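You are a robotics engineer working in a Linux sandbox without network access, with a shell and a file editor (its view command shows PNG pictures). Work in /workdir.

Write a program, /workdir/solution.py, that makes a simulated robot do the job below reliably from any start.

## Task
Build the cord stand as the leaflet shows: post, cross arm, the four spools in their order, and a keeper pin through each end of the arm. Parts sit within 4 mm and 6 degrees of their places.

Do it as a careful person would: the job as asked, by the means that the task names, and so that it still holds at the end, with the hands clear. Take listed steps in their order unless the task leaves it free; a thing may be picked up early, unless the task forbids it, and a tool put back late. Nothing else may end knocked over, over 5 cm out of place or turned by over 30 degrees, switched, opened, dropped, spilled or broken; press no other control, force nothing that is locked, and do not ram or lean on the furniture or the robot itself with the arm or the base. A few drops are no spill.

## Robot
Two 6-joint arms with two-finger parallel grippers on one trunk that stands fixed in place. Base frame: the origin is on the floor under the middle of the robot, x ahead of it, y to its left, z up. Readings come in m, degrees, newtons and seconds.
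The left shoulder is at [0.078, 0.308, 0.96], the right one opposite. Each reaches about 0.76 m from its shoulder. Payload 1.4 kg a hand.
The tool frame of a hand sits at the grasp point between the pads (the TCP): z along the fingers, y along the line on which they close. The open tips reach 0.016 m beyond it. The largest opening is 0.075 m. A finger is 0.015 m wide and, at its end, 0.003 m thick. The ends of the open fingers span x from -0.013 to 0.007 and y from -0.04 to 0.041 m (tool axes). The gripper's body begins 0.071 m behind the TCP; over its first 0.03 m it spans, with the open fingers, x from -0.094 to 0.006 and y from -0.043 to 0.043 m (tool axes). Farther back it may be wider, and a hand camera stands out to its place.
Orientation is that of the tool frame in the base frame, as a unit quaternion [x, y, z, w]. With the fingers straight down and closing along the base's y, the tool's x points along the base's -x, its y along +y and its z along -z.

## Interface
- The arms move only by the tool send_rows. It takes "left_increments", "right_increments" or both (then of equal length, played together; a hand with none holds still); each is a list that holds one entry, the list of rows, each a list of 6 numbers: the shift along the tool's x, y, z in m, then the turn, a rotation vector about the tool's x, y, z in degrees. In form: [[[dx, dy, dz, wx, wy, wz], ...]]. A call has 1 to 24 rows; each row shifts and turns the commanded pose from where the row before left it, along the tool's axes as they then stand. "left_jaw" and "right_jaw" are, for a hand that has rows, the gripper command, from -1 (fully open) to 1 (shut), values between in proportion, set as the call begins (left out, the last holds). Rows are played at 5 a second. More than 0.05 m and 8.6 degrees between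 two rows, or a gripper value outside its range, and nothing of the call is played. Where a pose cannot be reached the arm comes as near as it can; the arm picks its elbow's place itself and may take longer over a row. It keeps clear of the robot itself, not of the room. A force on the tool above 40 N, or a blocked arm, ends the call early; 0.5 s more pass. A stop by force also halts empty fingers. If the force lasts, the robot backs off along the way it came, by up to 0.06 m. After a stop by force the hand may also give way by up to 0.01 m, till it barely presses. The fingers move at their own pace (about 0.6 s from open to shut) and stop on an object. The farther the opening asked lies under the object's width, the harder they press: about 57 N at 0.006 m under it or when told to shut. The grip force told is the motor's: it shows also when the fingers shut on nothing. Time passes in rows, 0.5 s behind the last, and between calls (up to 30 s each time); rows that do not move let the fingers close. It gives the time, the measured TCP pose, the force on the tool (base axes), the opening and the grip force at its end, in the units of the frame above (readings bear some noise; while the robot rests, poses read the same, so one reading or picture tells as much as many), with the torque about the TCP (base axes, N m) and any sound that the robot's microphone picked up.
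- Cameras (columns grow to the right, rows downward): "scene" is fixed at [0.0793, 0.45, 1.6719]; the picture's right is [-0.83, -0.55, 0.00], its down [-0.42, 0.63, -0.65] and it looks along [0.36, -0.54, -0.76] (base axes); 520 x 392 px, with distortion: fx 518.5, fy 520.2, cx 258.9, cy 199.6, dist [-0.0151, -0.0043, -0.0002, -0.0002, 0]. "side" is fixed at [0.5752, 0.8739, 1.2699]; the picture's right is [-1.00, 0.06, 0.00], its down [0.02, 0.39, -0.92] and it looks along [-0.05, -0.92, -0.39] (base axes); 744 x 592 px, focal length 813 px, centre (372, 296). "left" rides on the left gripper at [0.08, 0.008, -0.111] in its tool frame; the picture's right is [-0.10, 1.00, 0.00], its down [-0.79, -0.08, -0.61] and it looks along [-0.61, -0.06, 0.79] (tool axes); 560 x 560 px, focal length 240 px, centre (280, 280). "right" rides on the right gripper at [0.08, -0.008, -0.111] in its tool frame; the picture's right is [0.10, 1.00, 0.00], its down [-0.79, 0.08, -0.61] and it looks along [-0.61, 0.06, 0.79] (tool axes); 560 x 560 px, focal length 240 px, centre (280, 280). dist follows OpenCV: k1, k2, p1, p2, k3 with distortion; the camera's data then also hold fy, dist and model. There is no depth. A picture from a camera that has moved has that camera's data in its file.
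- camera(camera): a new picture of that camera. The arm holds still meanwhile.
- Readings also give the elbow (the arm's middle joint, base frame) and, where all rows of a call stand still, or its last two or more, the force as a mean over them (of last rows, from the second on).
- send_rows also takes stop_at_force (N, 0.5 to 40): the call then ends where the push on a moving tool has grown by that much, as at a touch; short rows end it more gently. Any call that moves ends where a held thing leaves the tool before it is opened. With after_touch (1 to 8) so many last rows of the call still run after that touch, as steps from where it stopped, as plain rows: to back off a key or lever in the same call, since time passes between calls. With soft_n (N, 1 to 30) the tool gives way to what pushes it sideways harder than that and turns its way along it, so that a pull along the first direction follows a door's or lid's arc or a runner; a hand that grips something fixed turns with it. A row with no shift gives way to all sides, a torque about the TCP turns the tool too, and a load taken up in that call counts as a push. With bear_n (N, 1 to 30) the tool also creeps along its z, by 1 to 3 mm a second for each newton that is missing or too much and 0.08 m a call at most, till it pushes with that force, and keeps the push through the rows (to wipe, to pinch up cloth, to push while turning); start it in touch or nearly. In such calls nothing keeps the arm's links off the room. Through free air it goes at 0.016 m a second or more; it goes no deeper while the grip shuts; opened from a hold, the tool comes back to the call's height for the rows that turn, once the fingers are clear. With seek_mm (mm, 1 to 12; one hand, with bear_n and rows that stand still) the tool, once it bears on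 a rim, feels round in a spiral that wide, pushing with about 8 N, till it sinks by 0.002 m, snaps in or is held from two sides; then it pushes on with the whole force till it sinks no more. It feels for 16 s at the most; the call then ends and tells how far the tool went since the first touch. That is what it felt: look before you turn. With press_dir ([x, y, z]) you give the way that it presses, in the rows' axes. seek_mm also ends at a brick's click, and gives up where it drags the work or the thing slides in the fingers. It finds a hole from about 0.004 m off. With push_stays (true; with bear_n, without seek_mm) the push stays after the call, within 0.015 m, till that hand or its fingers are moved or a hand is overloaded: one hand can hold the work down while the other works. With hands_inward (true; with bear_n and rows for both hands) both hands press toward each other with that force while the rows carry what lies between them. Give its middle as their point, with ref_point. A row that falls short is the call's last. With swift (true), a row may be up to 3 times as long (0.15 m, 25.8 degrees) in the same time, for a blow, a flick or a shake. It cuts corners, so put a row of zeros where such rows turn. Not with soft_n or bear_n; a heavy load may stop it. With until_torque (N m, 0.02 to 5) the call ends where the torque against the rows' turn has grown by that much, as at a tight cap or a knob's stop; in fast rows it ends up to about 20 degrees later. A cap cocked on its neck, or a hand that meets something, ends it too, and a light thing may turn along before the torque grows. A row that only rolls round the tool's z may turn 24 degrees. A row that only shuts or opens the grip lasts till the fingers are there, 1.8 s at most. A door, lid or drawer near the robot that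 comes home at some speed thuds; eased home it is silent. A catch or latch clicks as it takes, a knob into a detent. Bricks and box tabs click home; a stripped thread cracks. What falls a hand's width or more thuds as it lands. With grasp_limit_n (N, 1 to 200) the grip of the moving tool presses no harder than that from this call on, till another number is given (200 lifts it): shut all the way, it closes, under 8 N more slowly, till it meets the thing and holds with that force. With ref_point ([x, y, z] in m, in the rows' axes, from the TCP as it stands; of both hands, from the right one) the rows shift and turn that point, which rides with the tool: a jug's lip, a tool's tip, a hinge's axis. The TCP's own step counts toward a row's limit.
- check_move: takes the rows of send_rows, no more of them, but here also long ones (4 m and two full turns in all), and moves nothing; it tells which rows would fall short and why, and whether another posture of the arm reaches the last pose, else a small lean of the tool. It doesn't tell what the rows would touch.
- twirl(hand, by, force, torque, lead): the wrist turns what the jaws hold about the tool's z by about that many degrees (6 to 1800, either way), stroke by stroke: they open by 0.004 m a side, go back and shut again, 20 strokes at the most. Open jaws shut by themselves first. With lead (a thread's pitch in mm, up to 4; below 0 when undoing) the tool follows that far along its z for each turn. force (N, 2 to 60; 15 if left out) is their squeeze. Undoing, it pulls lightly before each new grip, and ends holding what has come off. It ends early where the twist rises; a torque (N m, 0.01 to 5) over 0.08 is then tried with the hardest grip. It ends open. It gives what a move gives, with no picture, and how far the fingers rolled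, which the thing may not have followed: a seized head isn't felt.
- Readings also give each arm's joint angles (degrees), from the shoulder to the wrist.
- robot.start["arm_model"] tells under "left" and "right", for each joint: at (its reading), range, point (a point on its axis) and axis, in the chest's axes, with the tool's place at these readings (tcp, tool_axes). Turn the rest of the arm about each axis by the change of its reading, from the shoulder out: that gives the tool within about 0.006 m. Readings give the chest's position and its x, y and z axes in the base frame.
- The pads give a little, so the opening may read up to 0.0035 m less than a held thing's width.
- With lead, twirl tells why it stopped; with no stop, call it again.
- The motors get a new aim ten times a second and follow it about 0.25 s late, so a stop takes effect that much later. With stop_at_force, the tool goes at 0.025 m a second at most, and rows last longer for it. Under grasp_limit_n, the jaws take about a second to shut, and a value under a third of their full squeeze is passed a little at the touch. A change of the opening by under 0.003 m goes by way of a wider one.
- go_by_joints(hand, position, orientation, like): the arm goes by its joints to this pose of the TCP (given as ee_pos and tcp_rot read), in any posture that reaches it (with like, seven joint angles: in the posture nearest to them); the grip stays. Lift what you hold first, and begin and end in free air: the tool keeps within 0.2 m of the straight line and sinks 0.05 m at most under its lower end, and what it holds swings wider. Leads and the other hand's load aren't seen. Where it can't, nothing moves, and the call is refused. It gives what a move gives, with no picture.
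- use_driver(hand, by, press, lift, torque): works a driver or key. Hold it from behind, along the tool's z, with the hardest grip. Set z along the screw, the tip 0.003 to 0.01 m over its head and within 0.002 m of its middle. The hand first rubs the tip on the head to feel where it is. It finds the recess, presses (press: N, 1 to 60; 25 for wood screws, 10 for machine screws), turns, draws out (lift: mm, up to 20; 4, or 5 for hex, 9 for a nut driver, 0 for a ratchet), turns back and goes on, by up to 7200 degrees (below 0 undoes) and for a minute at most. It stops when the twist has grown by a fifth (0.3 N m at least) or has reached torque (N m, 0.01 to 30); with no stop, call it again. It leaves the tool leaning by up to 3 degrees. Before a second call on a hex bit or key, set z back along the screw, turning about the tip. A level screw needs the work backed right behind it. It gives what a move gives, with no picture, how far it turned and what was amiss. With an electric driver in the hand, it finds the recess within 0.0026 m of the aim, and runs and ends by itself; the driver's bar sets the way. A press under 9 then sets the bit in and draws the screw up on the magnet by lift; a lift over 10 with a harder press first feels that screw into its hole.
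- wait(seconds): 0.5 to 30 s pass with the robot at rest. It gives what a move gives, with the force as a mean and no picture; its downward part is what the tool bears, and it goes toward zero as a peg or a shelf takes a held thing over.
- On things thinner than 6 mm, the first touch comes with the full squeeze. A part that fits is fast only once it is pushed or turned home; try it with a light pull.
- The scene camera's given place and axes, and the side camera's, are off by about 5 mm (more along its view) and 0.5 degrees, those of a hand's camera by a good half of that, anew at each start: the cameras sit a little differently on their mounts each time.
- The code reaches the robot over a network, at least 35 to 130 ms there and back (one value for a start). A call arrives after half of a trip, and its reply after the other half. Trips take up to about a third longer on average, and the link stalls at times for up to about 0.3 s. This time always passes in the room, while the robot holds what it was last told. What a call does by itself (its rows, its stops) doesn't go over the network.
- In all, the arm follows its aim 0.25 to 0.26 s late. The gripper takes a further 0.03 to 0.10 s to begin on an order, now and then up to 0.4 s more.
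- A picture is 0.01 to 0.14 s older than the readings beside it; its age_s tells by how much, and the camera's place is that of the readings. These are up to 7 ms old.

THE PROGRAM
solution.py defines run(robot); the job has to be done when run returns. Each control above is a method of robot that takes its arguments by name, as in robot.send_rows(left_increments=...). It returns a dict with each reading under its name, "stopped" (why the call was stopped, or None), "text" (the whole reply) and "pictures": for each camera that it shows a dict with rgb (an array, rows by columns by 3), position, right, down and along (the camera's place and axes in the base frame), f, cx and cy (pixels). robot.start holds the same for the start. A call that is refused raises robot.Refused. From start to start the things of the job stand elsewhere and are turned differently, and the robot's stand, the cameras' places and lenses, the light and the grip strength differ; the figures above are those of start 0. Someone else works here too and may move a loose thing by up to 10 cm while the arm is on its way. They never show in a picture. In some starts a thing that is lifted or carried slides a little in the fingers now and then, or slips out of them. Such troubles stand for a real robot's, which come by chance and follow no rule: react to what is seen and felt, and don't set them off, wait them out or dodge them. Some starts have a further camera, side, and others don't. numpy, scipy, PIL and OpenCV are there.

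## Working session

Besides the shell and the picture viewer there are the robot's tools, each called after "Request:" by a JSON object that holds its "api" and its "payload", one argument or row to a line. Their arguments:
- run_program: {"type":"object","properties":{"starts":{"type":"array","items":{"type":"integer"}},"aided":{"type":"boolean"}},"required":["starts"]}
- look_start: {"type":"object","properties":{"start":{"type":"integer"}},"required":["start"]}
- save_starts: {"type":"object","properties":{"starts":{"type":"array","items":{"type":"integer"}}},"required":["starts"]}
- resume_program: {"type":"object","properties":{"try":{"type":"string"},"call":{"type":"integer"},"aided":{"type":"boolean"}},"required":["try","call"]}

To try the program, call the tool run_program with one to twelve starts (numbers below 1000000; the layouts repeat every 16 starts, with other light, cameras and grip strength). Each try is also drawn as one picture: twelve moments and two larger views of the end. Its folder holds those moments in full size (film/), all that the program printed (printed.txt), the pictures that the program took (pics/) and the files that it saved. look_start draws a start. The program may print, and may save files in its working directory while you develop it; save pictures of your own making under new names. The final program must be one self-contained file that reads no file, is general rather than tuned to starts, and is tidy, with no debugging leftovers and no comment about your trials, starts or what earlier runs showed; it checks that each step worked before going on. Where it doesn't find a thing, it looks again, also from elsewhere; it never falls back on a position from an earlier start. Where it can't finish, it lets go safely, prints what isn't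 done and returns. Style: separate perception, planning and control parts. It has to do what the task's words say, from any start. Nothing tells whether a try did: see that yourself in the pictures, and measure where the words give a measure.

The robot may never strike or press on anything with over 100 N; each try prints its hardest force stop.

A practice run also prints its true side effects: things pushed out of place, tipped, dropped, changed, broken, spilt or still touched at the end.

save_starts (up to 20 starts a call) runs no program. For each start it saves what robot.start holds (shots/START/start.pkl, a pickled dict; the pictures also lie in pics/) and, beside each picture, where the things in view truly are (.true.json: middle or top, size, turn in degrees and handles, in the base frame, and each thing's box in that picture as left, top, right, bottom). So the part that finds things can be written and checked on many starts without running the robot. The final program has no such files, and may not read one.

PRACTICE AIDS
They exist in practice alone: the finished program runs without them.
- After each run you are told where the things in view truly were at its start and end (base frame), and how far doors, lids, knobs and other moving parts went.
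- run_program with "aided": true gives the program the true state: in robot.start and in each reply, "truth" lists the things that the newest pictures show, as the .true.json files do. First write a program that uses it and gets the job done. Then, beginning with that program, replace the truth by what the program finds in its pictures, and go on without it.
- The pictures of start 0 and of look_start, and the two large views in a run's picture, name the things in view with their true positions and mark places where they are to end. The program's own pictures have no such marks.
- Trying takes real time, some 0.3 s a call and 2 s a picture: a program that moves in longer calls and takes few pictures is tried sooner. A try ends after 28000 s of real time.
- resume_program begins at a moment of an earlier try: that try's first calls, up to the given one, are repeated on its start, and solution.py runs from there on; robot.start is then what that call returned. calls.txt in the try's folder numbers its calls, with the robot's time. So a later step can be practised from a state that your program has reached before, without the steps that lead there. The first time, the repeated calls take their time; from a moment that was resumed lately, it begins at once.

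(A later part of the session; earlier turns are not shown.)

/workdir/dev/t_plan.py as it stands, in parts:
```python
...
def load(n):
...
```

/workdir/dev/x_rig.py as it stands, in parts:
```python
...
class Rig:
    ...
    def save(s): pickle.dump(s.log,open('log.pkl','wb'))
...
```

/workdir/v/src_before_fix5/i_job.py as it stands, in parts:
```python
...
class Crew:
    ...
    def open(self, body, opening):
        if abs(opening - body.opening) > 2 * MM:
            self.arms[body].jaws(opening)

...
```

```bash
cd /workdir && sed -n 1,40p solution.py && sed -n 2300,2600p solution.py
```

```text
"""Builds the cord stand: post, cross arm, four spools and two keeper pins.

The file has four parts. Geometry holds the arms' kinematics and the parts' shapes. Perception
fits those shapes to pictures and learns from each picture where the hand truly is. Planning
chooses grasps, resting places and paths. Control drives the soft joints and runs the steps.
"""

import contextlib
import copy
import itertools

import cv2
import numpy as np
from scipy.linalg import block_diag
from scipy.spatial import ConvexHull
from scipy.spatial.transform import Rotation

MM = 1e-3
DEG = np.pi / 180
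EX, EY, EZ = np.eye(3)
ORIGIN = np.zeros(3)
POSE_UNITS = np.repeat([MM, DEG], 3)
SIDES = {"left": 1, "right": -1}


class Trouble(Exception):
    """A step did not work; it may be tried again after a new look."""


class Blocked(Trouble):
    """An arm was stopped because it met something or lost what it held."""


class Changed(Trouble):
    """Things no longer stand as they did when the step was planned."""


# ============================================================================
# GEOMETRY
# ============================================================================
        """Go straight to a pose and correct till a point of the tool is there. Along free, less care is taken."""
        for _ in range(tries):
            miss = apply(self.body.tool.T, point) - apply(T, point)
            miss -= 0.7 * free * (miss @ free)
            if norm(miss) < within and norm(gap(self.body.tool.T, T)[3:]) < 1.2 * DEG:
                return
            self.straight(T)

    def jaws(self, opening):
        """Open the fingers so far, or shut them for 0."""
        if self.command is None:
            self._anchor()
        jaw = float(np.clip(1 - 2 * opening / WIDEST, -1, 1))
        self._send([self.command] * 4, **{self.body.side + "_jaw": jaw}, grasp_limit_n=200)


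# ----------------------------------------------------------------------------
# Both arms: moving about, looking, taking and putting down
# ----------------------------------------------------------------------------

# Points of the board's left half to look at (m), each with a line of sight.
FIRST_SIGHTS = (((0.0, 0.27), (0.35, 0.1, -1)), ((0.03, 0.08), (0.5, -0.45, -1)), ((0.08, 0.2), (0.8, -0.1, -1)))
MORE_SIGHTS = (((-0.15, 0.12), (0, -0.3, -1)), ((-0.12, 0.4), (0, 0.3, -1)), ((0.18, 0.05), (0.8, -0.6, -1)),
               ((0.18, 0.35), (0.8, 0.3, -1)), ((-0.04, 0.05), (0.4, -1, -0.6)), ((0.0, 0.5), (0.3, 0.5, -1)))
EMPTY = 1.2 * MM


class Crew:
    """The two arms with their cameras."""

    def __init__(self, robot):
        self.world = World()
        self.bodies = {side: Body(robot.start, side) for side in SIDES}
        self.arms = {body: Arm(robot, body, self.bodies) for body in self.bodies.values()}
        self.eyes = Eyes(robot, self.world, self.bodies)
        self.planner = Planner(self.world, self.bodies)
        self.last_view = None

    def go(self, body, q):
        """Bring an arm to a posture by a free path."""
        path = self.planner.path(body, q)
        if path is None:
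            raise Trouble(f"no free path for the {body.side} arm")
        self.arms[body].follow(path)

    def park(self, body):
        T = self.planner.parking(body)
        if norm(body.tool.T[:3, 3] - T[:3, 3]) > 0.04:
            self.go(body, body.model.ik(T))

    def widen(self, body, opening):
        if opening > body.opening + 2 * MM:
            self.arms[body].jaws(opening)

    def narrow(self, body, opening):
        """Bring the empty fingers together; if something is seen or felt between them, only after parking."""
        arm, before, space = self.arms[body], body.opening, self.planner.space(body)
        if opening > before - 2 * MM:
            return
        if min(space.finger_room(body.tool.T, between) for between in np.linspace(opening, before, 9)) > 5 * MM:
            arm.jaws(opening)
            if body.squeeze < 3 or body.opening < EMPTY:
                return
            arm.jaws(before)
        self.park(body)
        arm.jaws(opening)

    def make_way(self, body):
        """Park the other arm; if this one bars its path, this one goes first."""
        try:
            self.park(self.planner.other(body))
        except Trouble:
            self.park(body)
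            self.park(self.planner.other(body))

    def rise(self, body):
        """Lift a hand above whatever may lie on the table unseen."""
        height = self.world.board.T[2, 3] + 0.12 - body.tool.T[2, 3]
        if height > 0.02:
            with contextlib.suppress(Trouble):
                self.go(body, self.planner.space(body).raised(body.q, height))

    def look(self, body):
        """A placed picture from a hand; what it shows of the loose parts is taken in."""
        view = self.eyes.look(body.side) or self.eyes.look(body.side)
        if view is None:
            raise Trouble(f"the {body.side} camera's picture could not be placed")
        self.eyes.review(view)
        self.last_view = view
        return view

    def look_at(self, body, point, wish, distance=0.38):
        """A placed picture of a point, about along a wished line of sight; None if the hand can't get one."""
        with contextlib.suppress(Trouble):
            self.make_way(body)
            q, _ = self.planner.viewpoint(body, np.array([point + 0.03 * EZ]), distance,
                                          lambda sights: 4 * norm(sights - unit(wish)) ** 2)
            if q is not None:
                self.go(body, q)
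                return self.look(body)
        return None

    def tour(self, sights):
        """Pictures of the whole table, each half by its own hand."""
        for side, sign in SIDES.items():
            for (x, y), wish in sights:
                point = apply(self.world.board.T, (x, y * sign, -0.03))
                yield self.look_at(self.bodies[side], point, np.array(wish) * (1, sign, 1))

    def survey(self):
        """Find the board and the parts; the pictures also teach each arm where it truly is."""
        world = self.world
        views = self.eyes.find_board(False) or self.eyes.find_board(True)
        if not views:
            raise Trouble("the board was not found")
        Finder(world, views).find(world.post)
        views += self.tour(FIRST_SIGHTS)
        world.post.state = "lost"
        finder = Finder(world, [view for view in views if view is not None])
        world.leaflet = finder.leaflet()
        for part in world.parts:
            finder.find(part)

    def _more_views(self, part):
        """Ever more pictures in which a lost part may show, the cheapest first."""
        yield [self.last_view]
        for body in self.arms:
            self.rise(body)
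        yield [self.eyes.look(name) for name in self.eyes.fixed]
        if part.cov is not None:
            point = part.centre()
            point[2] = min(point[2], self.world.board.T[2, 3] + 0.07)
            for body in sorted(self.arms, key=lambda body: norm(body.chain.base - point)):
                outward = unit((point - body.chain.base) * (1, 1, 0))
                for swing in (0, 50, -50):
                    sight = spin(2, swing * DEG) @ outward * (0.5 + abs(swing) / 100) - EZ
                    yield [self.look_at(body, point, sight, 0.3)]
        for view in self.tour(FIRST_SIGHTS + MORE_SIGHTS):
            yield [view]

    def search(self, part):
        """Look for a lost part from one place after another. True if it was found."""
        views = []
        for more in self._more_views(part):
            more = [view for view in more if view is not None]
            views = views[-3:] + more
            if more and (part.seat and self.eyes.find_in_seat(more, part) or Finder(self.world, views).find(part)):
                return True
        return False

    def notice_drops(self):
        """A hand whose fingers now shut on nothing has lost its part."""
        for body, arm in self.arms.items():
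            if body.held is not None:
                with contextlib.suppress(Trouble):
                    arm.jaws(0)
                if body.opening < EMPTY:
                    body.held.hang_on(None)
                    body.held.state, body.held, self.last_view = "lost", None, None

    def grip(self, part, leg):
        """Bring the open fingers round a loose part, correcting by sight, and shut them."""
        body, arm, kind = leg.body, self.arms[leg.body], part.kind
        tool, away = leg.take.tool, leg.take.away
        grip = inv(leg.source) @ tool
        nearby = [other for other in self.world.with_state("loose") if norm(other.centre() - part.centre()) < 0.2]
        self.make_way(body)
        self.narrow(body, leg.take.opening)
        self.go(body, body.model.ik(moved(tool, away)))
        self.widen(body, leg.take.opening)
        for share in (0.4, 0.0):
            self.look(body)
            if any(other.state == "lost" for other in nearby):
                raise Changed("a part has been moved")
            tool = nearest_twin(kind, part.T, leg.source) @ grip
            if not self.planner.still_fits(part, leg.take, tool):
                raise Changed(f"the {part.name} lies otherwise than planned")
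            arm.reach(moved(tool, share * away), 1.5 * MM if share else 1 * MM, 10 * MM * EZ)
        off = gap(body.tool.T, tool) * (1, 0, 1, 0, 1, 0)
        arm.jaws(0)
        self.last_view = None
        if abs(body.opening - leg.width) > 5.5 * MM or body.opening < EMPTY:
            arm.jaws(leg.take.opening)
            arm.straight(moved(tool, away), touching=True)
            self.look(body)
            raise Trouble(f"the fingers missed the {part.name}")
        part.T, part.state, body.held = nudge(np.eye(4), off) @ inv(grip), "held", part
        part.parent, part.cov = body.tool, grip_doubt(kind, part.T, 1.3, 2.5)

    def take(self, part, leg):
        """Grip a loose part and lift it."""
        body = leg.body
        with self.planner.trying(body, leg.take):
            self.grip(part, leg)
        self.arms[body].straight(body.model.fk(self.planner.space(body).raised(body.q, LIFT)), touching=True)

    def roll_nearer(self, part, stroke):
        """Roll a far spool toward the robot; it then has to be found anew."""
        body, centre = stroke.body, part.centre()
        self.make_way(body)
        self.narrow(body, 0)
        self.go(body, body.model.ik(stroke.poses[0]))
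        with contextlib.suppress(Trouble):
            self.look(body)
        if part.state == "lost" or norm(part.centre() - centre) > 10 * MM:
            raise Changed(f"the {part.name} lies otherwise than planned")
        poses = moved(stroke.poses, part.centre() - centre)
        self.arms[body].reach(poses[0], 2 * MM, tries=2)
        part.state, self.last_view = "lost", None
        self.arms[body].follow(body.model.ik(poses[1:]), 3 * MM, touching=True)

    def release(self, body, visit):
        """Open the fingers and back off; the part counts as loose where it was let go."""
        part, arm = body.held, self.arms[body]
        arm.jaws(min(visit.opening, WIDEST))
        part.hang_on(None)
        part.state, body.held, self.last_view = "loose", None, None
        part.cov = loose_doubt(part.kind, part.T, 1.5, 3)
        with contextlib.suppress(Trouble):
            arm.straight(moved(body.tool.T, visit.away), touching=True)

    def put_down(self, part, leg):
        """Leave the held part at a resting place."""
        body, arm = leg.body, self.arms[leg.body]
        self.make_way(body)
        self.go(body, body.model.ik(moved(leg.give.tool, 0.035 * EZ)))
        self.eyes.measure([self.look(body)], part)
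        tool = nearest_twin(part.kind, leg.target, leg.give.tool @ part.T) @ inv(part.T)
        if not self.planner.still_fits(part, leg.give, tool):
            raise Changed(f"the {part.name} has slid in the fingers")
        arm.reach(moved(tool, 4 * MM * EZ), 1.5 * MM)
        arm.straight(moved(tool, -1 * MM * EZ), touching=True)
        self.release(body, leg.give)
        part.seat = None
        self.look(body)

    def abandon(self, body):
        """Set the held part down just as it hangs in the hand: on a free spot, or else right below."""
        part, arm, world = body.held, self.arms[body], self.world
        points = np.vstack([apply(part.T, part.shape.probes), finger_probes(body.opening), HAND_PROBES])
        spots = [apply(T, part.shape.centre) for T in self.planner.resting_places(part, self.planner.obstacles())]
        for spot in sorted(spots, key=lambda spot: norm(spot - part.centre()))[:15] + [part.centre()]:
            tool = moved(body.tool.T, spot - part.centre())
            tool = moved(tool, (world.ground(apply(tool, points)) - apply(tool, points)[:, 2]).max() * EZ)
            with contextlib.suppress(Trouble):
                self.go(body, body.model.ik(moved(tool, 0.035 * EZ)))
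                arm.straight(tool, touching=True)
                break
        self.release(body, Visit(body.tool.T, STAND_OFF * EZ, body.opening + 15 * MM, 0))
        part.state, part.seat = "lost", None


# ----------------------------------------------------------------------------
# Fitting one part
# ----------------------------------------------------------------------------

class Fitting:
    """Brings a held part into its seat while the other hand's camera watches from the side."""

    def __init__(self, crew, part, leg, seat):
        self.crew, self.part, self.leg, self.seat = crew, part, leg, seat
        self.body, self.arm, self.watcher = leg.body, crew.arms[leg.body], None
        self.twin = inv(seat.goal()) @ leg.target
        self.axis = seat.goal()[:3, 2]

    def tool_at(self, out, square=False):
        """The tool's pose with the part so far out of its seat."""
        return moved(self.seat.goal(out, square), self.seat.lift * EZ) @ self.twin @ inv(self.part.T)

    def tip(self):
        """The part's leading point, in the tool frame."""
        return apply(self.part.T @ inv(self.twin), self.seat.tip)

    def miss(self):
        """How far the leading point is from its place: to the side, and out."""
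        miss = (apply(self.body.tool.T, self.tip()) - apply(self.tool_at(0), self.tip())) @ self.seat.goal()[:3, :3]
        return norm(miss[:2]), miss[2]

    def views(self):
        """New pictures, and whether they agree with where the thing that carries the seat is taken to be."""
        views = []
        for body in filter(None, (self.body, self.watcher)):
            with contextlib.suppress(Trouble):
                views.append(self.crew.look(body))
        if not views or self.seat.base not in self.crew.world.parts:
            return views, bool(views)
        share = self.crew.eyes.measure(views, self.seat.base)
        return views, share is None or share >= FITS

    def inspect(self):
        """Measure the seat and the held part. True if the pictures agree with both."""
        views, seen = self.views()
        share = self.crew.eyes.measure(views, self.part) if views else 0
        return seen and (share is None or share >= FITS)

    def post_watcher(self):
        crew, seat, other = self.crew, self.seat, self.crew.planner.other(self.body)
        home = self.tool_at(seat.let_go)
        tools = [self.tool_at(seat.depth), self.tool_at(seat.depth / 2), home, moved(home, self.leg.give.away)]
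        postures = [q for q in self.body.model.ik(np.array(tools)) if not np.isnan(q).any()]
        points = np.array([apply(seat.goal(seat.depth + out), seat.tip) for out in (0.003, 0.015)])
```

```bash
cd /workdir && sed -n 2600,2866p solution.py
```

```text
        points = np.array([apply(seat.goal(seat.depth + out), seat.tip) for out in (0.003, 0.015)])
        q = crew.planner.watchpoint(other, self.body, postures, points, self.axis)
        if q is not None:
            with contextlib.suppress(Trouble):
                crew.go(other, q)
                self.watcher = other

    def check_room(self):
        """The part may have slid in the fingers; the hand must still fit where it has to go."""
        change = gap(self.leg.give.tool, self.tool_at(self.seat.let_go))
        if norm(change[:3]) > 9 * MM or norm(change[3:]) > 10 * DEG:
            raise Changed(f"the {self.part.name} has slid in the fingers")

    def align(self):
        """Hold the leading point just before the mouth of the seat."""
        seat = self.seat
        for _ in range(3):
            self.check_room()
            self.arm.reach(self.tool_at(seat.depth + 3.5 * MM), seat.slack, self.tip(), self.axis, 6)
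            seen = self.inspect()
            if seen and self.miss()[0] < 1.3 * seat.slack + 0.3 * MM:
                break
        if not seen:
            raise Trouble(f"the {self.part.name} or its seat doesn't show where it should")

    def enter(self):
        """Try to go in, and go on if the part has only begun to. True if the pictures show that it is in."""
        seat = self.seat
        self.part.seat = seat
        for stroke in (10 * MM, 14 * MM):
            self.arm.straight(self.tool_at(max(seat.depth - stroke, seat.let_go)), 4 * MM, touching=True)
            self.crew.world.foot.cov += spread(0.3, 0.3, 0, 0, 0, 0.2)
            seen = self.inspect()
            aside, out = self.miss()
            if not (seen and 3 * MM < seat.depth - out <= 6 * MM and aside < 3 * MM):
                break
        return seen and seat.depth - out > 6 * MM and aside < 5 * MM

    def draw_back(self, clear):
        """Move straight out of the seat until the leading point is so far clear of its mouth."""
        way = self.seat.depth + clear - self.miss()[1]
        if way > 1 * MM:
            self.arm.straight(moved(self.body.tool.T, self.axis * way), touching=True)

    def slide_home(self):
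        """Go in by short moves, so that a jam builds up little force, and push the part home."""
        seat, arm, body = self.seat, self.arm, self.body
        for _ in range(9):
            stop = max(self.miss()[1] - 22 * MM, seat.let_go)
            arm.straight(self.tool_at(stop, square=True), 5 * MM, touching=True)
            if self.miss()[1] > stop + 6 * MM:
                self.inspect()
            elif stop == seat.let_go:
                break
        for share in (1, 1.5, 2) if seat.force else ():
            with contextlib.suppress(Blocked):
                arm.straight(moved(body.tool.T, -self.axis * np.clip(self.miss()[1] + 1 * MM, 1 * MM, 10 * MM)),
                             push=(-self.axis * share * seat.force, self.tip()))
            arm.straight(body.tool.T, touching=True)
            self.inspect()
            if self.miss()[1] < 1.2 * MM:
                break

    def finish(self):
        """The part is in its seat: bring it home, let go, and see where it is."""
        self.part.seat = self.seat
        with contextlib.suppress(Trouble):
            self.slide_home()
        self.crew.release(self.body, self.leg.give)
        self.part.state = "lost"
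        views, _ = self.views()
        if views:
            self.crew.eyes.find_in_seat(views, self.part)

    def run(self):
        crew, body, seat = self.crew, self.body, self.seat
        crew.make_way(body)
        crew.go(body, body.model.ik(self.tool_at(seat.depth + HOVER + 0.01)))
        self.post_watcher()
        self.inspect()
        try:
            for _ in range(6):
                self.align()
                if self.enter():
                    break
                self.draw_back(5 * MM)
                self.inspect()
            else:
                raise Trouble(f"the {self.part.name} did not enter")
        except Trouble:
            with contextlib.suppress(Trouble):
                self.draw_back(HOVER + 0.01)
            raise
        self.finish()
        with contextlib.suppress(Trouble):
            crew.make_way(body)


# ----------------------------------------------------------------------------
# The job
# ----------------------------------------------------------------------------

class Job:
    """Fills the seats in the leaflet's order."""

    def __init__(self, robot):
        self.crew = Crew(robot)
        self.world, self.planner = self.crew.world, self.crew.planner
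        self.missing, self.weighed = set(), set()

    def find_lost_parts(self, seat):
        """Search for all lost parts; one that stays missing is searched for again when its turn comes."""
        for part in self.world.with_state("lost"):
            wanted = part in seat.parts or part in seat.base.chain()
            if (wanted or part not in self.missing) and not self.crew.search(part):
                self.missing.add(part)

    def carry_aside(self, part, leg):
        self.crew.take(part, leg)
        with self.planner.trying(leg.body, leg.give):
            self.crew.put_down(part, leg)

    def forestall(self, seat):
        """Move a part early that the growing stand would shut in. True if there was one."""
        stand = inv(self.world.foot.world())
        for part in self.world.with_state("loose"):
            x, y, _ = apply(stand, part.centre())
            case = seat, part, round(x / 0.01), round(y / 0.01)
            if part.kind.round and part not in seat.parts and x > -0.1 and abs(y) < 0.2 and case not in self.weighed:
                leg = self.planner.way_aside(part) if self.planner.best_moved_before(part, seat) else None
                if leg is not None:
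                    self.carry_aside(part, leg)
                    return True
                self.weighed.add(case)
        return False

    def make_room(self, parts):
        """Move a neighbour away from parts that can't be reached. True if there was one."""
        for part, other in itertools.product(parts, self.world.with_state("loose")):
            near = other.shape.distance(apply(inv(other.T) @ part.T, part.shape.probes)).min() < 0.04
            leg = self.planner.way_aside(other) if near and other not in parts else None
            if leg is not None:
                self.carry_aside(other, leg)
                return True
        return False

    def fetch(self, seat):
        """Take the part that has the best way to a seat."""
        parts = [part for part in seat.parts if part.state == "loose"]
        if not parts:
            raise Trouble(f"the {seat.parts[0].name} was not found")
        options = [(part, leg) for part in parts if (leg := self.planner.way(part, seat)) is not None]
        part, leg = min(options, key=lambda option: option[1].cost, default=(parts[0], None))
        stroke = self.planner.stroke(part) if leg is None or leg.cost > 12 else None
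        if stroke is not None:
            self.crew.roll_nearer(part, stroke)
        elif leg is not None:
            self.crew.take(part, leg)
        elif not self.make_room(parts):
            for part in parts:
                part.state, self.crew.last_view = "lost", None
            raise Trouble(f"the {seat.parts[0].name} can't be reached")

    def deliver(self, part, seat, regrip):
        """Bring the held part to its seat, or to where it can be taken anew."""
        if part in seat.parts:
            leg = self.planner.way(part, seat, (1, 2) if regrip else (0, 1, 2))
        else:
            leg = self.planner.way_aside(part)
        if leg is None:
            self.crew.abandon(next(body for body in self.crew.arms if body.held is part))
            return
        with self.planner.trying(leg.body, leg.give):
            if leg.final:
                Fitting(self.crew, part, leg, seat).run()
            else:
                self.crew.put_down(part, leg)

    def reseat(self, seat):
        """Grip a built-in part again and bring it home, and with it its base square to the foot."""
        part = seat.tenant()
        leg = part and self.planner.way_home(part, seat)
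        if leg is None:
            raise Trouble(f"the {seat.name} can't be pushed home")
        part.hang_on(None)
        part.state = "loose"
        try:
            self.crew.grip(part, leg)
        except Trouble:
            part.state = "lost"
            raise
        Fitting(self.crew, part, leg, seat).finish()

    def fill(self, seat):
        """Do one thing after another until a part sits in the seat."""
        troubles = with_this_grip = 0
        for _ in range(40):
            try:
                for part in self.world.with_state("held"):
                    self.deliver(part, seat, regrip=with_this_grip >= 2)
                    break
                else:
                    with_this_grip = 0
                    self.find_lost_parts(seat)
                    if seat.filled():
                        return
                    if seat.tenant() is not None:
                        self.reseat(seat)
                    elif not self.forestall(seat):
                        self.fetch(seat)
            except Trouble as trouble:
                troubles, with_this_grip = troubles + 1, with_this_grip + 1
                if troubles > 12:
                    raise
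                print(f"Trying again ({seat.name}): {trouble}.")
                self.crew.notice_drops()
        raise Trouble(f"the {seat.name} could not be brought to its place")

    def audit(self):
        """Look at the finished stand from both sides; a part that doesn't show in its seat is lost."""
        crew, world = self.crew, self.world
        views = [crew.look_at(crew.bodies[side], world.arm.centre(), (0.8, -0.5 * sign, -0.8), 0.27)
                 for side, sign in SIDES.items()]
        views = [view for view in views if view is not None]
        for part in world.parts[1:] if views else ():
            share = crew.eyes.measure(views, part)
            if share is not None and share < 0.35 and part.kind.round:
                part.state = "lost"

    def askew(self):
        """Whether the cross arm stands turned within its play by more than is good for the pins' places."""
        return abs(gap(self.world.arm.seat.goal(square=True), self.world.arm.world())[5]) > 1.4 * DEG

    def run(self):
        self.crew.survey()
        for _ in range(4):
            for seat in self.planner.seats:
                self.fill(seat)
            self.audit()
            if self.askew():
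                with contextlib.suppress(Trouble):
                    self.reseat(self.world.spools[-1].seat)
            elif not self.undone():
                return

    def undone(self):
        return [seat.name for seat in self.planner.seats if not seat.filled()]

    def withdraw(self):
        """Set down whatever is still held, and take the hands away."""
        for body in sorted(self.crew.arms, key=lambda body: body.held is None):
            with contextlib.suppress(Trouble):
                if body.held is not None:
                    self.crew.abandon(body)
        for body in list(self.crew.arms) * 2:
            with contextlib.suppress(Trouble):
                self.crew.park(body)


def run(robot):
    job = Job(robot)
    try:
        job.run()
    except (Trouble, ValueError) as trouble:
        print(f"Giving up: {trouble}.")
    job.withdraw()
    print("Not in place: " + ", ".join(job.undone()) + "." if job.undone() else "The cord stand is built.")
```

```bash
cd /workdir && cp solution.py v/final_6.py && md5sum solution.py
```

```text
e1dfd7b17ef0e1780e423266bc1607da  solution.py
```

Request:
{"api": "run_program", "payload": {
  "starts": [1000,1001,1002,1003,1004,1005,1006,1007,1008,1009,1010,1011]
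}}

```text
start 1000: the program ran to its end; ended at 755 s after 395 calls; force stops 0; side effects: none; picture: runs/033_start1000/film.png
truly, at the start (base frame, m): stand post middle [0.35, -0.125, 0.811], turned -90.0 degrees; cross arm middle [0.612, -0.085, 0.759], turned 94.0 degrees; black cord spool middle [0.38, 0.155, 0.773], turned -102.0 degrees; red cord spool middle [0.542, 0.403, 0.764], turned -116.0 degrees; green cord spool middle [0.327, 0.233, 0.773], turned -117.0 degrees; blue cord spool middle [0.599, 0.11, 0.764], turned -38.0 degrees; keeper pin middle [0.404, -0.215, 0.756], turned -164.0 degrees; keeper pin middle [0.263, -0.272, 0.759], turned -76.0 degrees; stand foot middle [0.385, 0.025, 0.767], turned -90.0 degrees; blue work board middle [0.425, 0.025, 0.756], turned -90.0 degrees
truly, at the end (base frame, m): stand post middle [0.385, 0.025, 0.819], turned -90.0 degrees; cross arm middle [0.386, 0.026, 0.881], turned 90.0 degrees; black cord spool middle [0.386, 0.063, 0.887], turned -90.0 degrees; red cord spool middle [0.386, -0.011, 0.887], turned 90.0 degrees; green cord spool middle [0.385, 0.103, 0.887], turned 90.0 degrees; blue cord spool middle [0.386, -0.051, 0.887], turned -90.0 degrees; keeper pin middle [0.385, 0.136, 0.891], turned 44.0 degrees; keeper pin middle [0.385, -0.085, 0.891], turned -97.0 degrees
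Trying again (left keeper pin): a part has been moved.
Trying again (left keeper pin): the keeper pin can't be reached.
The cord stand is built.

start 1001: the program ran to its end; ended at 595 s after 304 calls; force stops 0; side effects: none; picture: runs/033_start1001/film.png
truly, at the start (base frame, m): stand post middle [0.35, -0.075, 0.811], turned -90.0 degrees; cross arm middle [0.486, -0.221, 0.768], turned -116.0 degrees; black cord spool middle [0.354, 0.456, 0.76], turned -69.0 degrees; red cord spool middle [0.506, 0.387, 0.773], turned -23.0 degrees; green cord spool middle [0.401, 0.256, 0.774], turned 114.0 degrees; blue cord spool middle [0.583, 0.213, 0.764], turned -147.0 degrees; keeper pin middle [0.35, -0.15, 0.769], turned -90.0 degrees; keeper pin middle [0.3, -0.187, 0.759], turned 101.0 degrees; stand foot middle [0.385, 0.075, 0.767], turned -90.0 degrees; blue work board middle [0.425, 0.075, 0.756], turned -90.0 degrees
truly, at the end (base frame, m): stand post middle [0.385, 0.075, 0.819], turned -90.0 degrees; cross arm middle [0.385, 0.075, 0.881], turned -90.0 degrees; black cord spool middle [0.385, 0.112, 0.887], turned 90.0 degrees; red cord spool middle [0.385, 0.038, 0.887], turned -90.0 degrees; green cord spool middle [0.385, 0.153, 0.887], turned 90.0 degrees; blue cord spool middle [0.385, -0.002, 0.887], turned 90.0 degrees; keeper pin middle [0.384, 0.186, 0.891], turned -130.0 degrees; keeper pin middle [0.385, -0.035, 0.891], turned 95.0 degrees
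The cord stand is built.

start 1002: the program ran to its end; ended at 910 s after 415 calls; force stops 0; side effects: none; picture: runs/033_start1002/film.png
truly, at the start (base frame, m): stand post middle [0.45, -0.075, 0.811], turned -90.0 degrees; cross arm middle [0.621, -0.049, 0.768], turned 111.0 degrees; black cord spool middle [0.367, 0.053, 0.764], turned 113.0 degrees; red cord spool middle [0.612, 0.297, 0.773], turned 110.0 degrees; green cord spool middle [0.544, 0.406, 0.771], turned -80.0 degrees; blue cord spool middle [0.687, 0.197, 0.76], turned -109.0 degrees; keeper pin middle [0.468, -0.109, 0.755], turned 107.0 degrees; keeper pin middle [0.578, -0.233, 0.755], turned 125.0 degrees; stand foot middle [0.485, 0.075, 0.767], turned -90.0 degrees; blue work board middle [0.525, 0.075, 0.756], turned -90.0 degrees
truly, at the end (base frame, m): stand post middle [0.485, 0.075, 0.819], turned -91.0 degrees; cross arm middle [0.485, 0.075, 0.881], turned 89.0 degrees; black cord spool middle [0.486, 0.113, 0.887], turned 89.0 degrees; red cord spool middle [0.485, 0.038, 0.887], turned -91.0 degrees; green cord spool middle [0.486, 0.153, 0.887], turned 89.0 degrees; blue cord spool middle [0.484, -0.002, 0.887], turned 89.0 degrees; keeper pin middle [0.487, 0.185, 0.891], turned 30.0 degrees; keeper pin middle [0.484, -0.036, 0.891], turned 20.0 degrees
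truly, parts that move: brown mailer right front ear turns from 90 (shut) to 0 (open) degrees: -0 at the start, -0 to -0 on the way, -0 at the end; brown mailer left front ear turns from 90 (shut) to 0 (open) degrees: -0 at the start, -0 to -0 on the way, -0 at the end; brown mailer front wall turns from 90 (shut) to 0 (open) degrees: 0 at the start, 0 to 0 on the way, 0 at the end
The cord stand is built.

start 1003: the program ran to its end; ended at 633 s after 320 calls; force stops 0; side effects: none; picture: runs/033_start1003/film.png
truly, at the start (base frame, m): stand post middle [0.45, -0.225, 0.811], turned -90.0 degrees; cross arm middle [0.667, -0.256, 0.764], turned -47.0 degrees; black cord spool middle [0.594, 0.101, 0.773], turned -22.0 degrees; red cord spool middle [0.355, 0.042, 0.764], turned -137.0 degrees; green cord spool middle [0.36, 0.13, 0.764], turned 68.0 degrees; blue cord spool middle [0.497, 0.239, 0.773], turned -95.0 degrees; keeper pin middle [0.38, -0.212, 0.759], turned -161.0 degrees; keeper pin middle [0.357, -0.374, 0.759], turned 125.0 degrees; stand foot middle [0.485, -0.075, 0.767], turned -90.0 degrees; blue work board middle [0.525, -0.075, 0.756], turned -90.0 degrees
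truly, at the end (base frame, m): stand post middle [0.485, -0.075, 0.819], turned -90.0 degrees; cross arm middle [0.485, -0.075, 0.881], turned -90.0 degrees; black cord spool middle [0.485, -0.038, 0.887], turned -90.0 degrees; red cord spool middle [0.485, -0.112, 0.887], turned -90.0 degrees; green cord spool middle [0.485, 0.003, 0.887], turned 90.0 degrees; blue cord spool middle [0.485, -0.152, 0.887], turned -90.0 degrees; keeper pin middle [0.485, -0.185, 0.891], turned -21.0 degrees; keeper pin middle [0.486, 0.036, 0.891], turned 141.0 degrees
The cord stand is built.

start 1004: the program ran to its end; ended at 669 s after 323 calls; force stops 0; side effects: none; picture: runs/033_start1004/film.png
truly, at the start (base frame, m): stand post middle [0.35, -0.075, 0.811], turned -90.0 degrees; cross arm middle [0.56, -0.007, 0.764], turned -102.0 degrees; black cord spool middle [0.265, 0.228, 0.764], turned -162.0 degrees; red cord spool middle [0.347, 0.27, 0.773], turned -28.0 degrees; green cord spool middle [0.455, 0.411, 0.773], turned 176.0 degrees; blue cord spool middle [0.425, 0.257, 0.773], turned 36.0 degrees; keeper pin middle [0.364, -0.123, 0.755], turned -151.0 degrees; keeper pin middle [0.3, -0.214, 0.759], turned -175.0 degrees; stand foot middle [0.385, 0.075, 0.767], turned -90.0 degrees; blue work board middle [0.425, 0.075, 0.756], turned -90.0 degrees
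truly, at the end (base frame, m): stand post middle [0.385, 0.075, 0.819], turned -90.0 degrees; cross arm middle [0.385, 0.075, 0.881], turned -91.0 degrees; black cord spool middle [0.385, 0.112, 0.887], turned 89.0 degrees; red cord spool middle [0.385, 0.038, 0.887], turned -91.0 degrees; green cord spool middle [0.386, 0.153, 0.887], turned 89.0 degrees; blue cord spool middle [0.384, -0.002, 0.887], turned -91.0 degrees; keeper pin middle [0.386, 0.186, 0.891], turned -27.0 degrees; keeper pin middle [0.384, -0.036, 0.891], turned -179.0 degrees
The cord stand is built.

start 1005: the program ran to its end; ended at 754 s after 366 calls; force stops 0; side effects: none; picture: runs/033_start1005/film.png
truly, at the start (base frame, m): stand post middle [0.4, -0.175, 0.811], turned -90.0 degrees; cross arm middle [0.633, -0.14, 0.759], turned -132.0 degrees; black cord spool middle [0.486, 0.341, 0.765], turned -29.0 degrees; red cord spool middle [0.26, 0.306, 0.765], turned -84.0 degrees; green cord spool middle [0.532, 0.37, 0.764], turned 20.0 degrees; blue cord spool middle [0.438, 0.156, 0.773], turned -157.0 degrees; keeper pin middle [0.469, -0.179, 0.755], turned -44.0 degrees; keeper pin middle [0.371, -0.268, 0.755], turned 0.0 degrees; stand foot middle [0.435, -0.025, 0.767], turned -90.0 degrees; blue work board middle [0.475, -0.025, 0.756], turned -90.0 degrees
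truly, at the end (base frame, m): stand post middle [0.435, -0.025, 0.819], turned -89.0 degrees; cross arm middle [0.435, -0.025, 0.881], turned -89.0 degrees; black cord spool middle [0.435, 0.012, 0.887], turned -89.0 degrees; red cord spool middle [0.436, -0.063, 0.887], turned 90.0 degrees; green cord spool middle [0.435, 0.053, 0.887], turned -89.0 degrees; blue cord spool middle [0.436, -0.104, 0.887], turned 90.0 degrees; keeper pin middle [0.437, -0.136, 0.891], turned -160.0 degrees; keeper pin middle [0.434, 0.085, 0.891], turned -19.0 degrees
truly, parts that move: brown mailer right front ear turns from 90 (shut) to 0 (open) degrees: -0 at the start, -0 to -0 on the way, -0 at the end; brown mailer front wall turns from 90 (shut) to 0 (open) degrees: 0 at the start, 0 to 0 on the way, 0 at the end
The cord stand is built.

start 1006: the program ran to its end; ended at 736 s after 366 calls; force stops 0; side effects: none; picture: runs/033_start1006/film.png
truly, at the start (base frame, m): stand post middle [0.35, -0.125, 0.811], turned -90.0 degrees; cross arm middle [0.571, -0.067, 0.759], turned 122.0 degrees; black cord spool middle [0.255, 0.18, 0.764], turned 165.0 degrees; red cord spool middle [0.332, 0.346, 0.773], turned 146.0 degrees; green cord spool middle [0.387, 0.48, 0.765], turned 9.0 degrees; blue cord spool middle [0.593, 0.129, 0.764], turned 174.0 degrees; keeper pin middle [0.342, -0.088, 0.756], turned -92.0 degrees; keeper pin middle [0.329, -0.18, 0.756], turned 165.0 degrees; stand foot middle [0.385, 0.025, 0.767], turned -90.0 degrees; blue work board middle [0.425, 0.025, 0.756], turned -90.0 degrees
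truly, at the end (base frame, m): stand post middle [0.385, 0.025, 0.819], turned -90.0 degrees; cross arm middle [0.385, 0.025, 0.881], turned 90.0 degrees; black cord spool middle [0.385, 0.062, 0.887], turned 90.0 degrees; red cord spool middle [0.385, -0.012, 0.887], turned 90.0 degrees; green cord spool middle [0.384, 0.103, 0.887], turned -90.0 degrees; blue cord spool middle [0.385, -0.052, 0.887], turned 90.0 degrees; keeper pin middle [0.386, -0.086, 0.891], turned 120.0 degrees; keeper pin middle [0.384, 0.136, 0.891], turned 11.0 degrees
The cord stand is built.

start 1007: the program ran to its end; ended at 754 s after 362 calls; force stops 0; side effects: none; picture: runs/033_start1007/film.png
truly, at the start (base frame, m): stand post middle [0.35, -0.275, 0.811], turned -90.0 degrees; cross arm middle [0.568, -0.336, 0.763], turned -54.0 degrees; black cord spool middle [0.276, -0.038, 0.764], turned 107.0 degrees; red cord spool middle [0.444, 0.174, 0.773], turned 87.0 degrees; green cord spool middle [0.299, 0.255, 0.764], turned 158.0 degrees; blue cord spool middle [0.555, 0.202, 0.768], turned 172.0 degrees; keeper pin middle [0.382, -0.27, 0.756], turned 151.0 degrees; keeper pin middle [0.317, -0.456, 0.755], turned 171.0 degrees; stand foot middle [0.385, -0.125, 0.767], turned -90.0 degrees; blue work board middle [0.425, -0.125, 0.756], turned -90.0 degrees
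truly, at the end (base frame, m): stand post middle [0.385, -0.125, 0.819], turned -90.0 degrees; cross arm middle [0.385, -0.125, 0.881], turned 90.0 degrees; black cord spool middle [0.385, -0.088, 0.887], turned 90.0 degrees; red cord spool middle [0.385, -0.162, 0.887], turned 90.0 degrees; green cord spool middle [0.385, -0.047, 0.887], turned 90.0 degrees; blue cord spool middle [0.385, -0.202, 0.887], turned 90.0 degrees; keeper pin middle [0.385, -0.235, 0.891], turned 163.0 degrees; keeper pin middle [0.385, -0.014, 0.891], turned -13.0 degrees; stand foot middle [0.385, -0.125, 0.767], turned -90.0 degrees
The cord stand is built.

start 1008: the program ran to its end; ended at 692 s after 343 calls; force stops 0; side effects: none; picture: runs/033_start1008/film.png
truly, at the start (base frame, m): stand post middle [0.45, -0.225, 0.811], turned -90.0 degrees; cross arm middle [0.635, -0.197, 0.768], turned -179.0 degrees; black cord spool middle [0.591, 0.049, 0.773], turned 60.0 degrees; red cord spool middle [0.393, 0.108, 0.768], turned 19.0 degrees; green cord spool middle [0.694, -0.068, 0.764], turned -98.0 degrees; blue cord spool middle [0.505, 0.204, 0.773], turned -49.0 degrees; keeper pin middle [0.504, -0.272, 0.756], turned 132.0 degrees; keeper pin middle [0.512, -0.405, 0.756], turned 158.0 degrees; stand foot middle [0.485, -0.075, 0.767], turned -90.0 degrees; blue work board middle [0.525, -0.075, 0.756], turned -90.0 degrees
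truly, at the end (base frame, m): stand post middle [0.485, -0.075, 0.819], turned -90.0 degrees; cross arm middle [0.485, -0.075, 0.881], turned -90.0 degrees; black cord spool middle [0.485, -0.038, 0.887], turned 90.0 degrees; red cord spool middle [0.486, -0.112, 0.887], turned 90.0 degrees; green cord spool middle [0.485, 0.004, 0.887], turned 90.0 degrees; blue cord spool middle [0.486, -0.152, 0.887], turned -90.0 degrees; keeper pin middle [0.485, 0.037, 0.891], turned 81.0 degrees; keeper pin middle [0.486, -0.185, 0.891], turned 159.0 degrees
Trying again (blue spool): the blue spool lies otherwise than planned.
The cord stand is built.

start 1009: the program ran to its end; ended at 665 s after 320 calls; force stops 0; side effects: none; picture: runs/033_start1009/film.png
truly, at the start (base frame, m): stand post middle [0.4, -0.175, 0.811], turned -90.0 degrees; cross arm middle [0.527, -0.272, 0.768], turned -84.0 degrees; black cord spool middle [0.328, -0.045, 0.764], turned 109.0 degrees; red cord spool middle [0.309, 0.097, 0.764], turned -125.0 degrees; green cord spool middle [0.572, 0.036, 0.773], turned -27.0 degrees; blue cord spool middle [0.345, 0.257, 0.769], turned 22.0 degrees; keeper pin middle [0.423, -0.221, 0.756], turned 45.0 degrees; keeper pin middle [0.319, -0.268, 0.759], turned 45.0 degrees; stand foot middle [0.435, -0.025, 0.767], turned -90.0 degrees; blue work board middle [0.475, -0.025, 0.756], turned -90.0 degrees
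truly, at the end (base frame, m): stand post middle [0.435, -0.025, 0.819], turned -90.0 degrees; cross arm middle [0.435, -0.025, 0.881], turned -90.0 degrees; black cord spool middle [0.435, 0.012, 0.887], turned 90.0 degrees; red cord spool middle [0.435, -0.062, 0.887], turned 90.0 degrees; green cord spool middle [0.435, 0.052, 0.887], turned -90.0 degrees; blue cord spool middle [0.436, -0.102, 0.887], turned -89.0 degrees; keeper pin middle [0.435, 0.086, 0.891], turned 158.0 degrees; keeper pin middle [0.436, -0.135, 0.891], turned 65.0 degrees
The cord stand is built.

start 1010: the program ran to its end; ended at 1981 s after 816 calls; force stops 0; side effects: twine red on the floor; picture: runs/033_start1010/film.png
truly, at the start (base frame, m): stand post middle [0.4, -0.125, 0.811], turned -90.0 degrees; cross arm middle [0.311, -0.123, 0.759], turned 100.0 degrees; black cord spool middle [0.392, 0.332, 0.774], turned 139.0 degrees; red cord spool middle [0.311, 0.187, 0.764], turned -2.0 degrees; green cord spool middle [0.59, 0.294, 0.773], turned -86.0 degrees; blue cord spool middle [0.305, 0.109, 0.764], turned 158.0 degrees; keeper pin middle [0.329, 0.048, 0.759], turned 105.0 degrees; keeper pin middle [0.329, -0.322, 0.759], turned 54.0 degrees; stand foot middle [0.435, 0.025, 0.767], turned -90.0 degrees; blue work board middle [0.475, 0.025, 0.756], turned -90.0 degrees
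truly, at the end (base frame, m): stand post middle [0.435, 0.025, 0.819], turned -90.0 degrees; cross arm middle [0.435, 0.025, 0.881], turned 90.0 degrees; black cord spool middle [0.392, 0.332, 0.774], turned 139.0 degrees; red cord spool middle [0.217, 0.185, 0.025], turned -6.0 degrees; green cord spool middle [0.59, 0.294, 0.773], turned -86.0 degrees; blue cord spool middle [0.305, 0.109, 0.764], turned 158.0 degrees; keeper pin middle [0.329, 0.048, 0.759], turned 105.0 degrees; keeper pin middle [0.329, -0.322, 0.759], turned 54.0 degrees
Trying again (red spool): a part has been moved.
Trying again (red spool): the red spool was not found.
Trying again (red spool): the red spool was not found.
Trying again (red spool): the red spool was not found.
Trying again (red spool): the red spool was not found.
Trying again (red spool): the red spool was not found.
Trying again (red spool): the red spool was not found.
Trying again (red spool): the red spool was not found.
Trying again (red spool): the red spool was not found.
Trying again (red spool): the red spool was not found.
Trying again (red spool): the red spool was not found.
Trying again (red spool): the red spool was not found.
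Giving up: the red spool was not found.
Not in place: red spool, black spool, blue spool, green spool, right keeper pin, left keeper pin.

start 1011: the program ran to its end; ended at 671 s after 342 calls; force stops 0; side effects: none; picture: runs/033_start1011/film.png
truly, at the start (base frame, m): stand post middle [0.35, -0.125, 0.811], turned -90.0 degrees; cross arm middle [0.534, -0.097, 0.768], turned 101.0 degrees; black cord spool middle [0.559, 0.362, 0.768], turned -139.0 degrees; red cord spool middle [0.597, 0.22, 0.764], turned 25.0 degrees; green cord spool middle [0.248, -0.017, 0.764], turned -83.0 degrees; blue cord spool middle [0.576, 0.082, 0.764], turned 129.0 degrees; keeper pin middle [0.432, -0.173, 0.756], turned -12.0 degrees; keeper pin middle [0.304, -0.341, 0.759], turned -171.0 degrees; stand foot middle [0.385, 0.025, 0.767], turned -90.0 degrees; blue work board middle [0.425, 0.025, 0.756], turned -90.0 degrees
truly, at the end (base frame, m): stand post middle [0.385, 0.025, 0.819], turned -90.0 degrees; cross arm middle [0.385, 0.025, 0.881], turned 91.0 degrees; black cord spool middle [0.385, 0.062, 0.887], turned 91.0 degrees; red cord spool middle [0.386, -0.012, 0.887], turned -89.0 degrees; green cord spool middle [0.384, 0.102, 0.887], turned -89.0 degrees; blue cord spool middle [0.386, -0.052, 0.887], turned 91.0 degrees; keeper pin middle [0.384, 0.136, 0.891], turned 160.0 degrees; keeper pin middle [0.387, -0.086, 0.891], turned -15.0 degrees
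truly, parts that move: brown mailer right front ear turns from 90 (shut) to 0 (open) degrees: -0 at the start, -0 to -0 on the way, -0 at the end; brown mailer front wall turns from 90 (shut) to 0 (open) degrees: 0 at the start, 0 to 0 on the way, 0 at the end; brown mailer left front ear turns from 90 (shut) to 0 (open) degrees: -0 at the start, -0 to -0 on the way, -0 at the end
The cord stand is built.
```

```bash
cd /workdir && ls runs/033_start1010 runs/033_start1010/film && ls runs/033_start1010/pics | grep png | head -60 | tr '\n' ' ' && sed -n 1,135p runs/033_start1010/calls.txt | cut -c1-150 | tail -50; grep -n "thud\|heard" runs/033_start1010/*.txt | head
```

```text
runs/033_start1010:
calls.txt
film
film.png
pics
printed.txt
solution.py

runs/033_start1010/film:
00_0s.png
01_63s.png
02_119s.png
03_238s.png
04_360s.png
05_548s.png
06_753s.png
07_930s.png
08_1085s.png
09_1382s.png
10_1679s.png
11_1981s.png
000_left.png 000_right.png 000_scene.png 000_side.png 001_scene.png 002_side.png 009_left.png 011_left.png 014_left.png 018_right.png 020_right.png 023_right.png 027_right.png 030_right.png 043_right.png 044_left.png 046_right.png 047_left.png 050_right.png 051_left.png 056_right.png 057_left.png 061_right.png 062_left.png 073_left.png 079_left.png 088_left.png 089_right.png 096_left.png 097_right.png 099_left.png 100_right.png 105_left.png 106_right.png 109_left.png 110_right.png 117_left.png 120_scene.png 121_side.png 123_left.png 125_left.png 128_left.png 133_right.png 136_right.png 140_right.png 145_left.png 147_left.png 149_left.png 151_left.png 154_left.png 157_left.png 159_left.png 163_left.png 165_left.png 169_right.png 171_right.png 173_right.png 175_right.png 178_right.png 180_right.png 86 177.3 s send_rows
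87 180.2 s send_rows
88 180.3 s camera
89 180.5 s camera
90 186.4 s send_rows
91 187.4 s send_rows
92 193.1 s send_rows
93 193.9 s send_rows
94 195.6 s send_rows
95 195.7 s camera
96 198.7 s send_rows
97 198.8 s camera
98 199.0 s camera
99 202.3 s send_rows
100 202.4 s camera
101 206.7 s send_rows
102 206.8 s camera
103 212.1 s send_rows
104 212.2 s camera
105 216.6 s send_rows
106 222.2 s send_rows
107 223.8 s send_rows
108 223.9 s camera
109 230.0 s send_rows
110 231.3 s send_rows
111 231.4 s camera
112 237.5 s send_rows
113 238.3 s send_rows
114 238.4 s camera
115 244.4 s send_rows
116 246.7 s send_rows
117 251.0 s send_rows
118 251.2 s camera
119 255.2 s send_rows
120 255.3 s camera
121 258.7 s send_rows
122 258.8 s camera
123 263.8 s send_rows
124 264.0 s camera
125 268.1 s send_rows
126 268.3 s camera
127 274.2 s send_rows
128 275.1 s send_rows
129 275.2 s camera
130 279.4 s send_rows
131 279.5 s camera
132 285.4 s send_rows
133 286.7 s send_rows
134 286.8 s camera
135 292.0 s send_rows
```

View /workdir/runs/033_start1010/film.png

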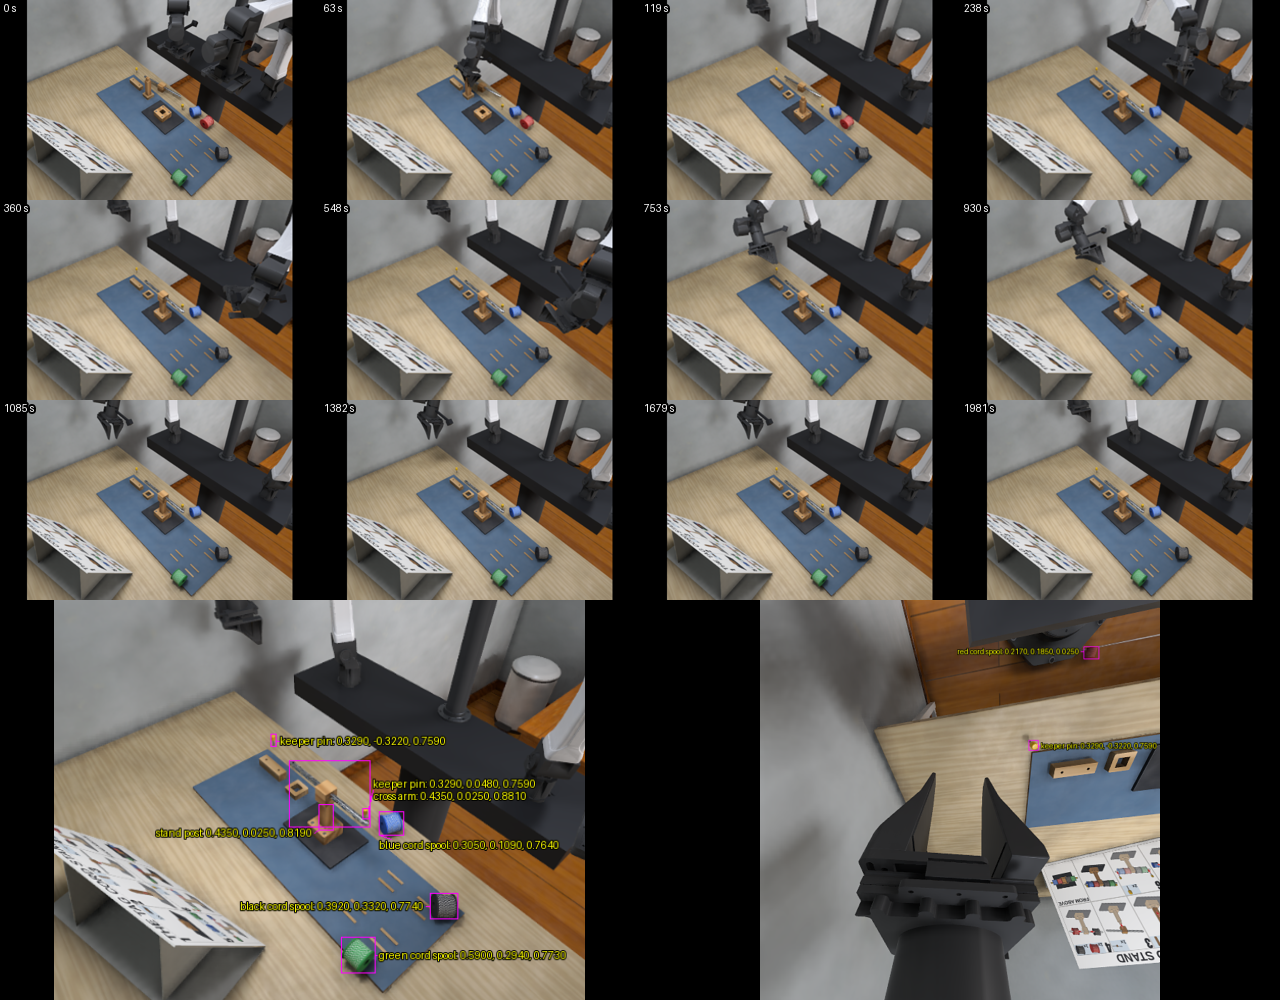

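```bash
cd /workdir && python - <<'E'
from PIL import Image, ImageDraw
import json
names="088_left 089_right 096_left 099_left 105_left 106_right 109_left 110_right 117_left 120_scene 121_side 123_left".split()
W=420
im=Image.new('RGB',(W*4,W*3))
for i,n in enumerate(names):
    p=Image.open(f'runs/033_start1010/pics/{n}.png').convert('RGB'); p.thumbnail((W,W))
    ImageDraw.Draw(p).text((4,4),n,fill=(255,255,0))
    im.paste(p,(i%4*W,i//4*W))
    j=json.load(open(f'runs/033_start1010/pics/{n}.json'))
    print(n,{k:j[k] for k in j if k in('position','clock','age_s','time')})
im.save('v/m1010.png')
E
sed -n 55,104p runs/033_start1010/calls.txt | tr '\n' ';'; echo; grep -n "" runs/032_start194/notes.txt | grep -E "TROUBLE" | cut -c1-200
```

```text
088_left {'position': [0.4403, 0.1621, 0.9805], 'age_s': 0.016}
089_right {'position': [0.2029, -0.0223, 0.939], 'age_s': 0.019}
096_left {'position': [0.4429, 0.1588, 0.9584], 'age_s': 0.025}
099_left {'position': [0.4429, 0.158, 0.9444], 'age_s': 0.043}
105_left {'position': [0.4441, 0.1575, 0.9367], 'age_s': 0.022}
106_right {'position': [0.2029, -0.0223, 0.939], 'age_s': 0.035}
109_left {'position': [0.4463, 0.1851, 0.9852], 'age_s': 0.044}
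110_right {'position': [0.2029, -0.0223, 0.939], 'age_s': 0.013}
117_left {'position': [0.2015, 0.1987, 0.9184], 'age_s': 0.046}
120_scene {'position': [0.8733, 0.5018, 1.5287], 'age_s': 0.074}
121_side {'position': [-0.285, 0.94, 1.3066], 'age_s': 0.053}
123_left {'position': [0.1908, 0.2362, 1.0721], 'age_s': 0.044}
55 127.7 s send_rows;56 130.3 s send_rows;57 130.4 s camera;58 132.8 s send_rows;59 134.5 s send_rows;60 136.1 s send_rows;61 137.7 s send_rows;62 137.8 s camera;63 140.0 s send_rows;64 141.6 s send_rows;65 144.3 s send_rows;66 148.5 s send_rows;67 156.7 s send_rows;68 157.6 s send_rows;69 157.7 s camera;70 157.9 s camera;71 160.1 s send_rows;72 161.8 s send_rows;73 163.4 s send_rows;74 165.0 s send_rows;75 166.7 s send_rows;76 166.8 s camera;77 167.0 s camera;78 169.5 s send_rows;79 169.6 s camera;80 169.8 s camera;81 171.9 s send_rows;82 173.5 s send_rows;83 175.2 s send_rows;84 175.3 s camera;85 175.5 s camera;86 177.3 s send_rows;87 180.2 s send_rows;88 180.3 s camera;89 180.5 s camera;90 186.4 s send_rows;91 187.4 s send_rows;92 193.1 s send_rows;93 193.9 s send_rows;94 195.6 s send_rows;95 195.7 s camera;96 198.7 s send_rows;97 198.8 s camera;98 199.0 s camera;99 202.3 s send_rows;100 202.4 s camera;101 206.7 s send_rows;102 206.8 s camera;103 212.1 s send_rows;104 212.2 s camera;
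67:[116  234s p41] TROUBLE a part has been moved
```

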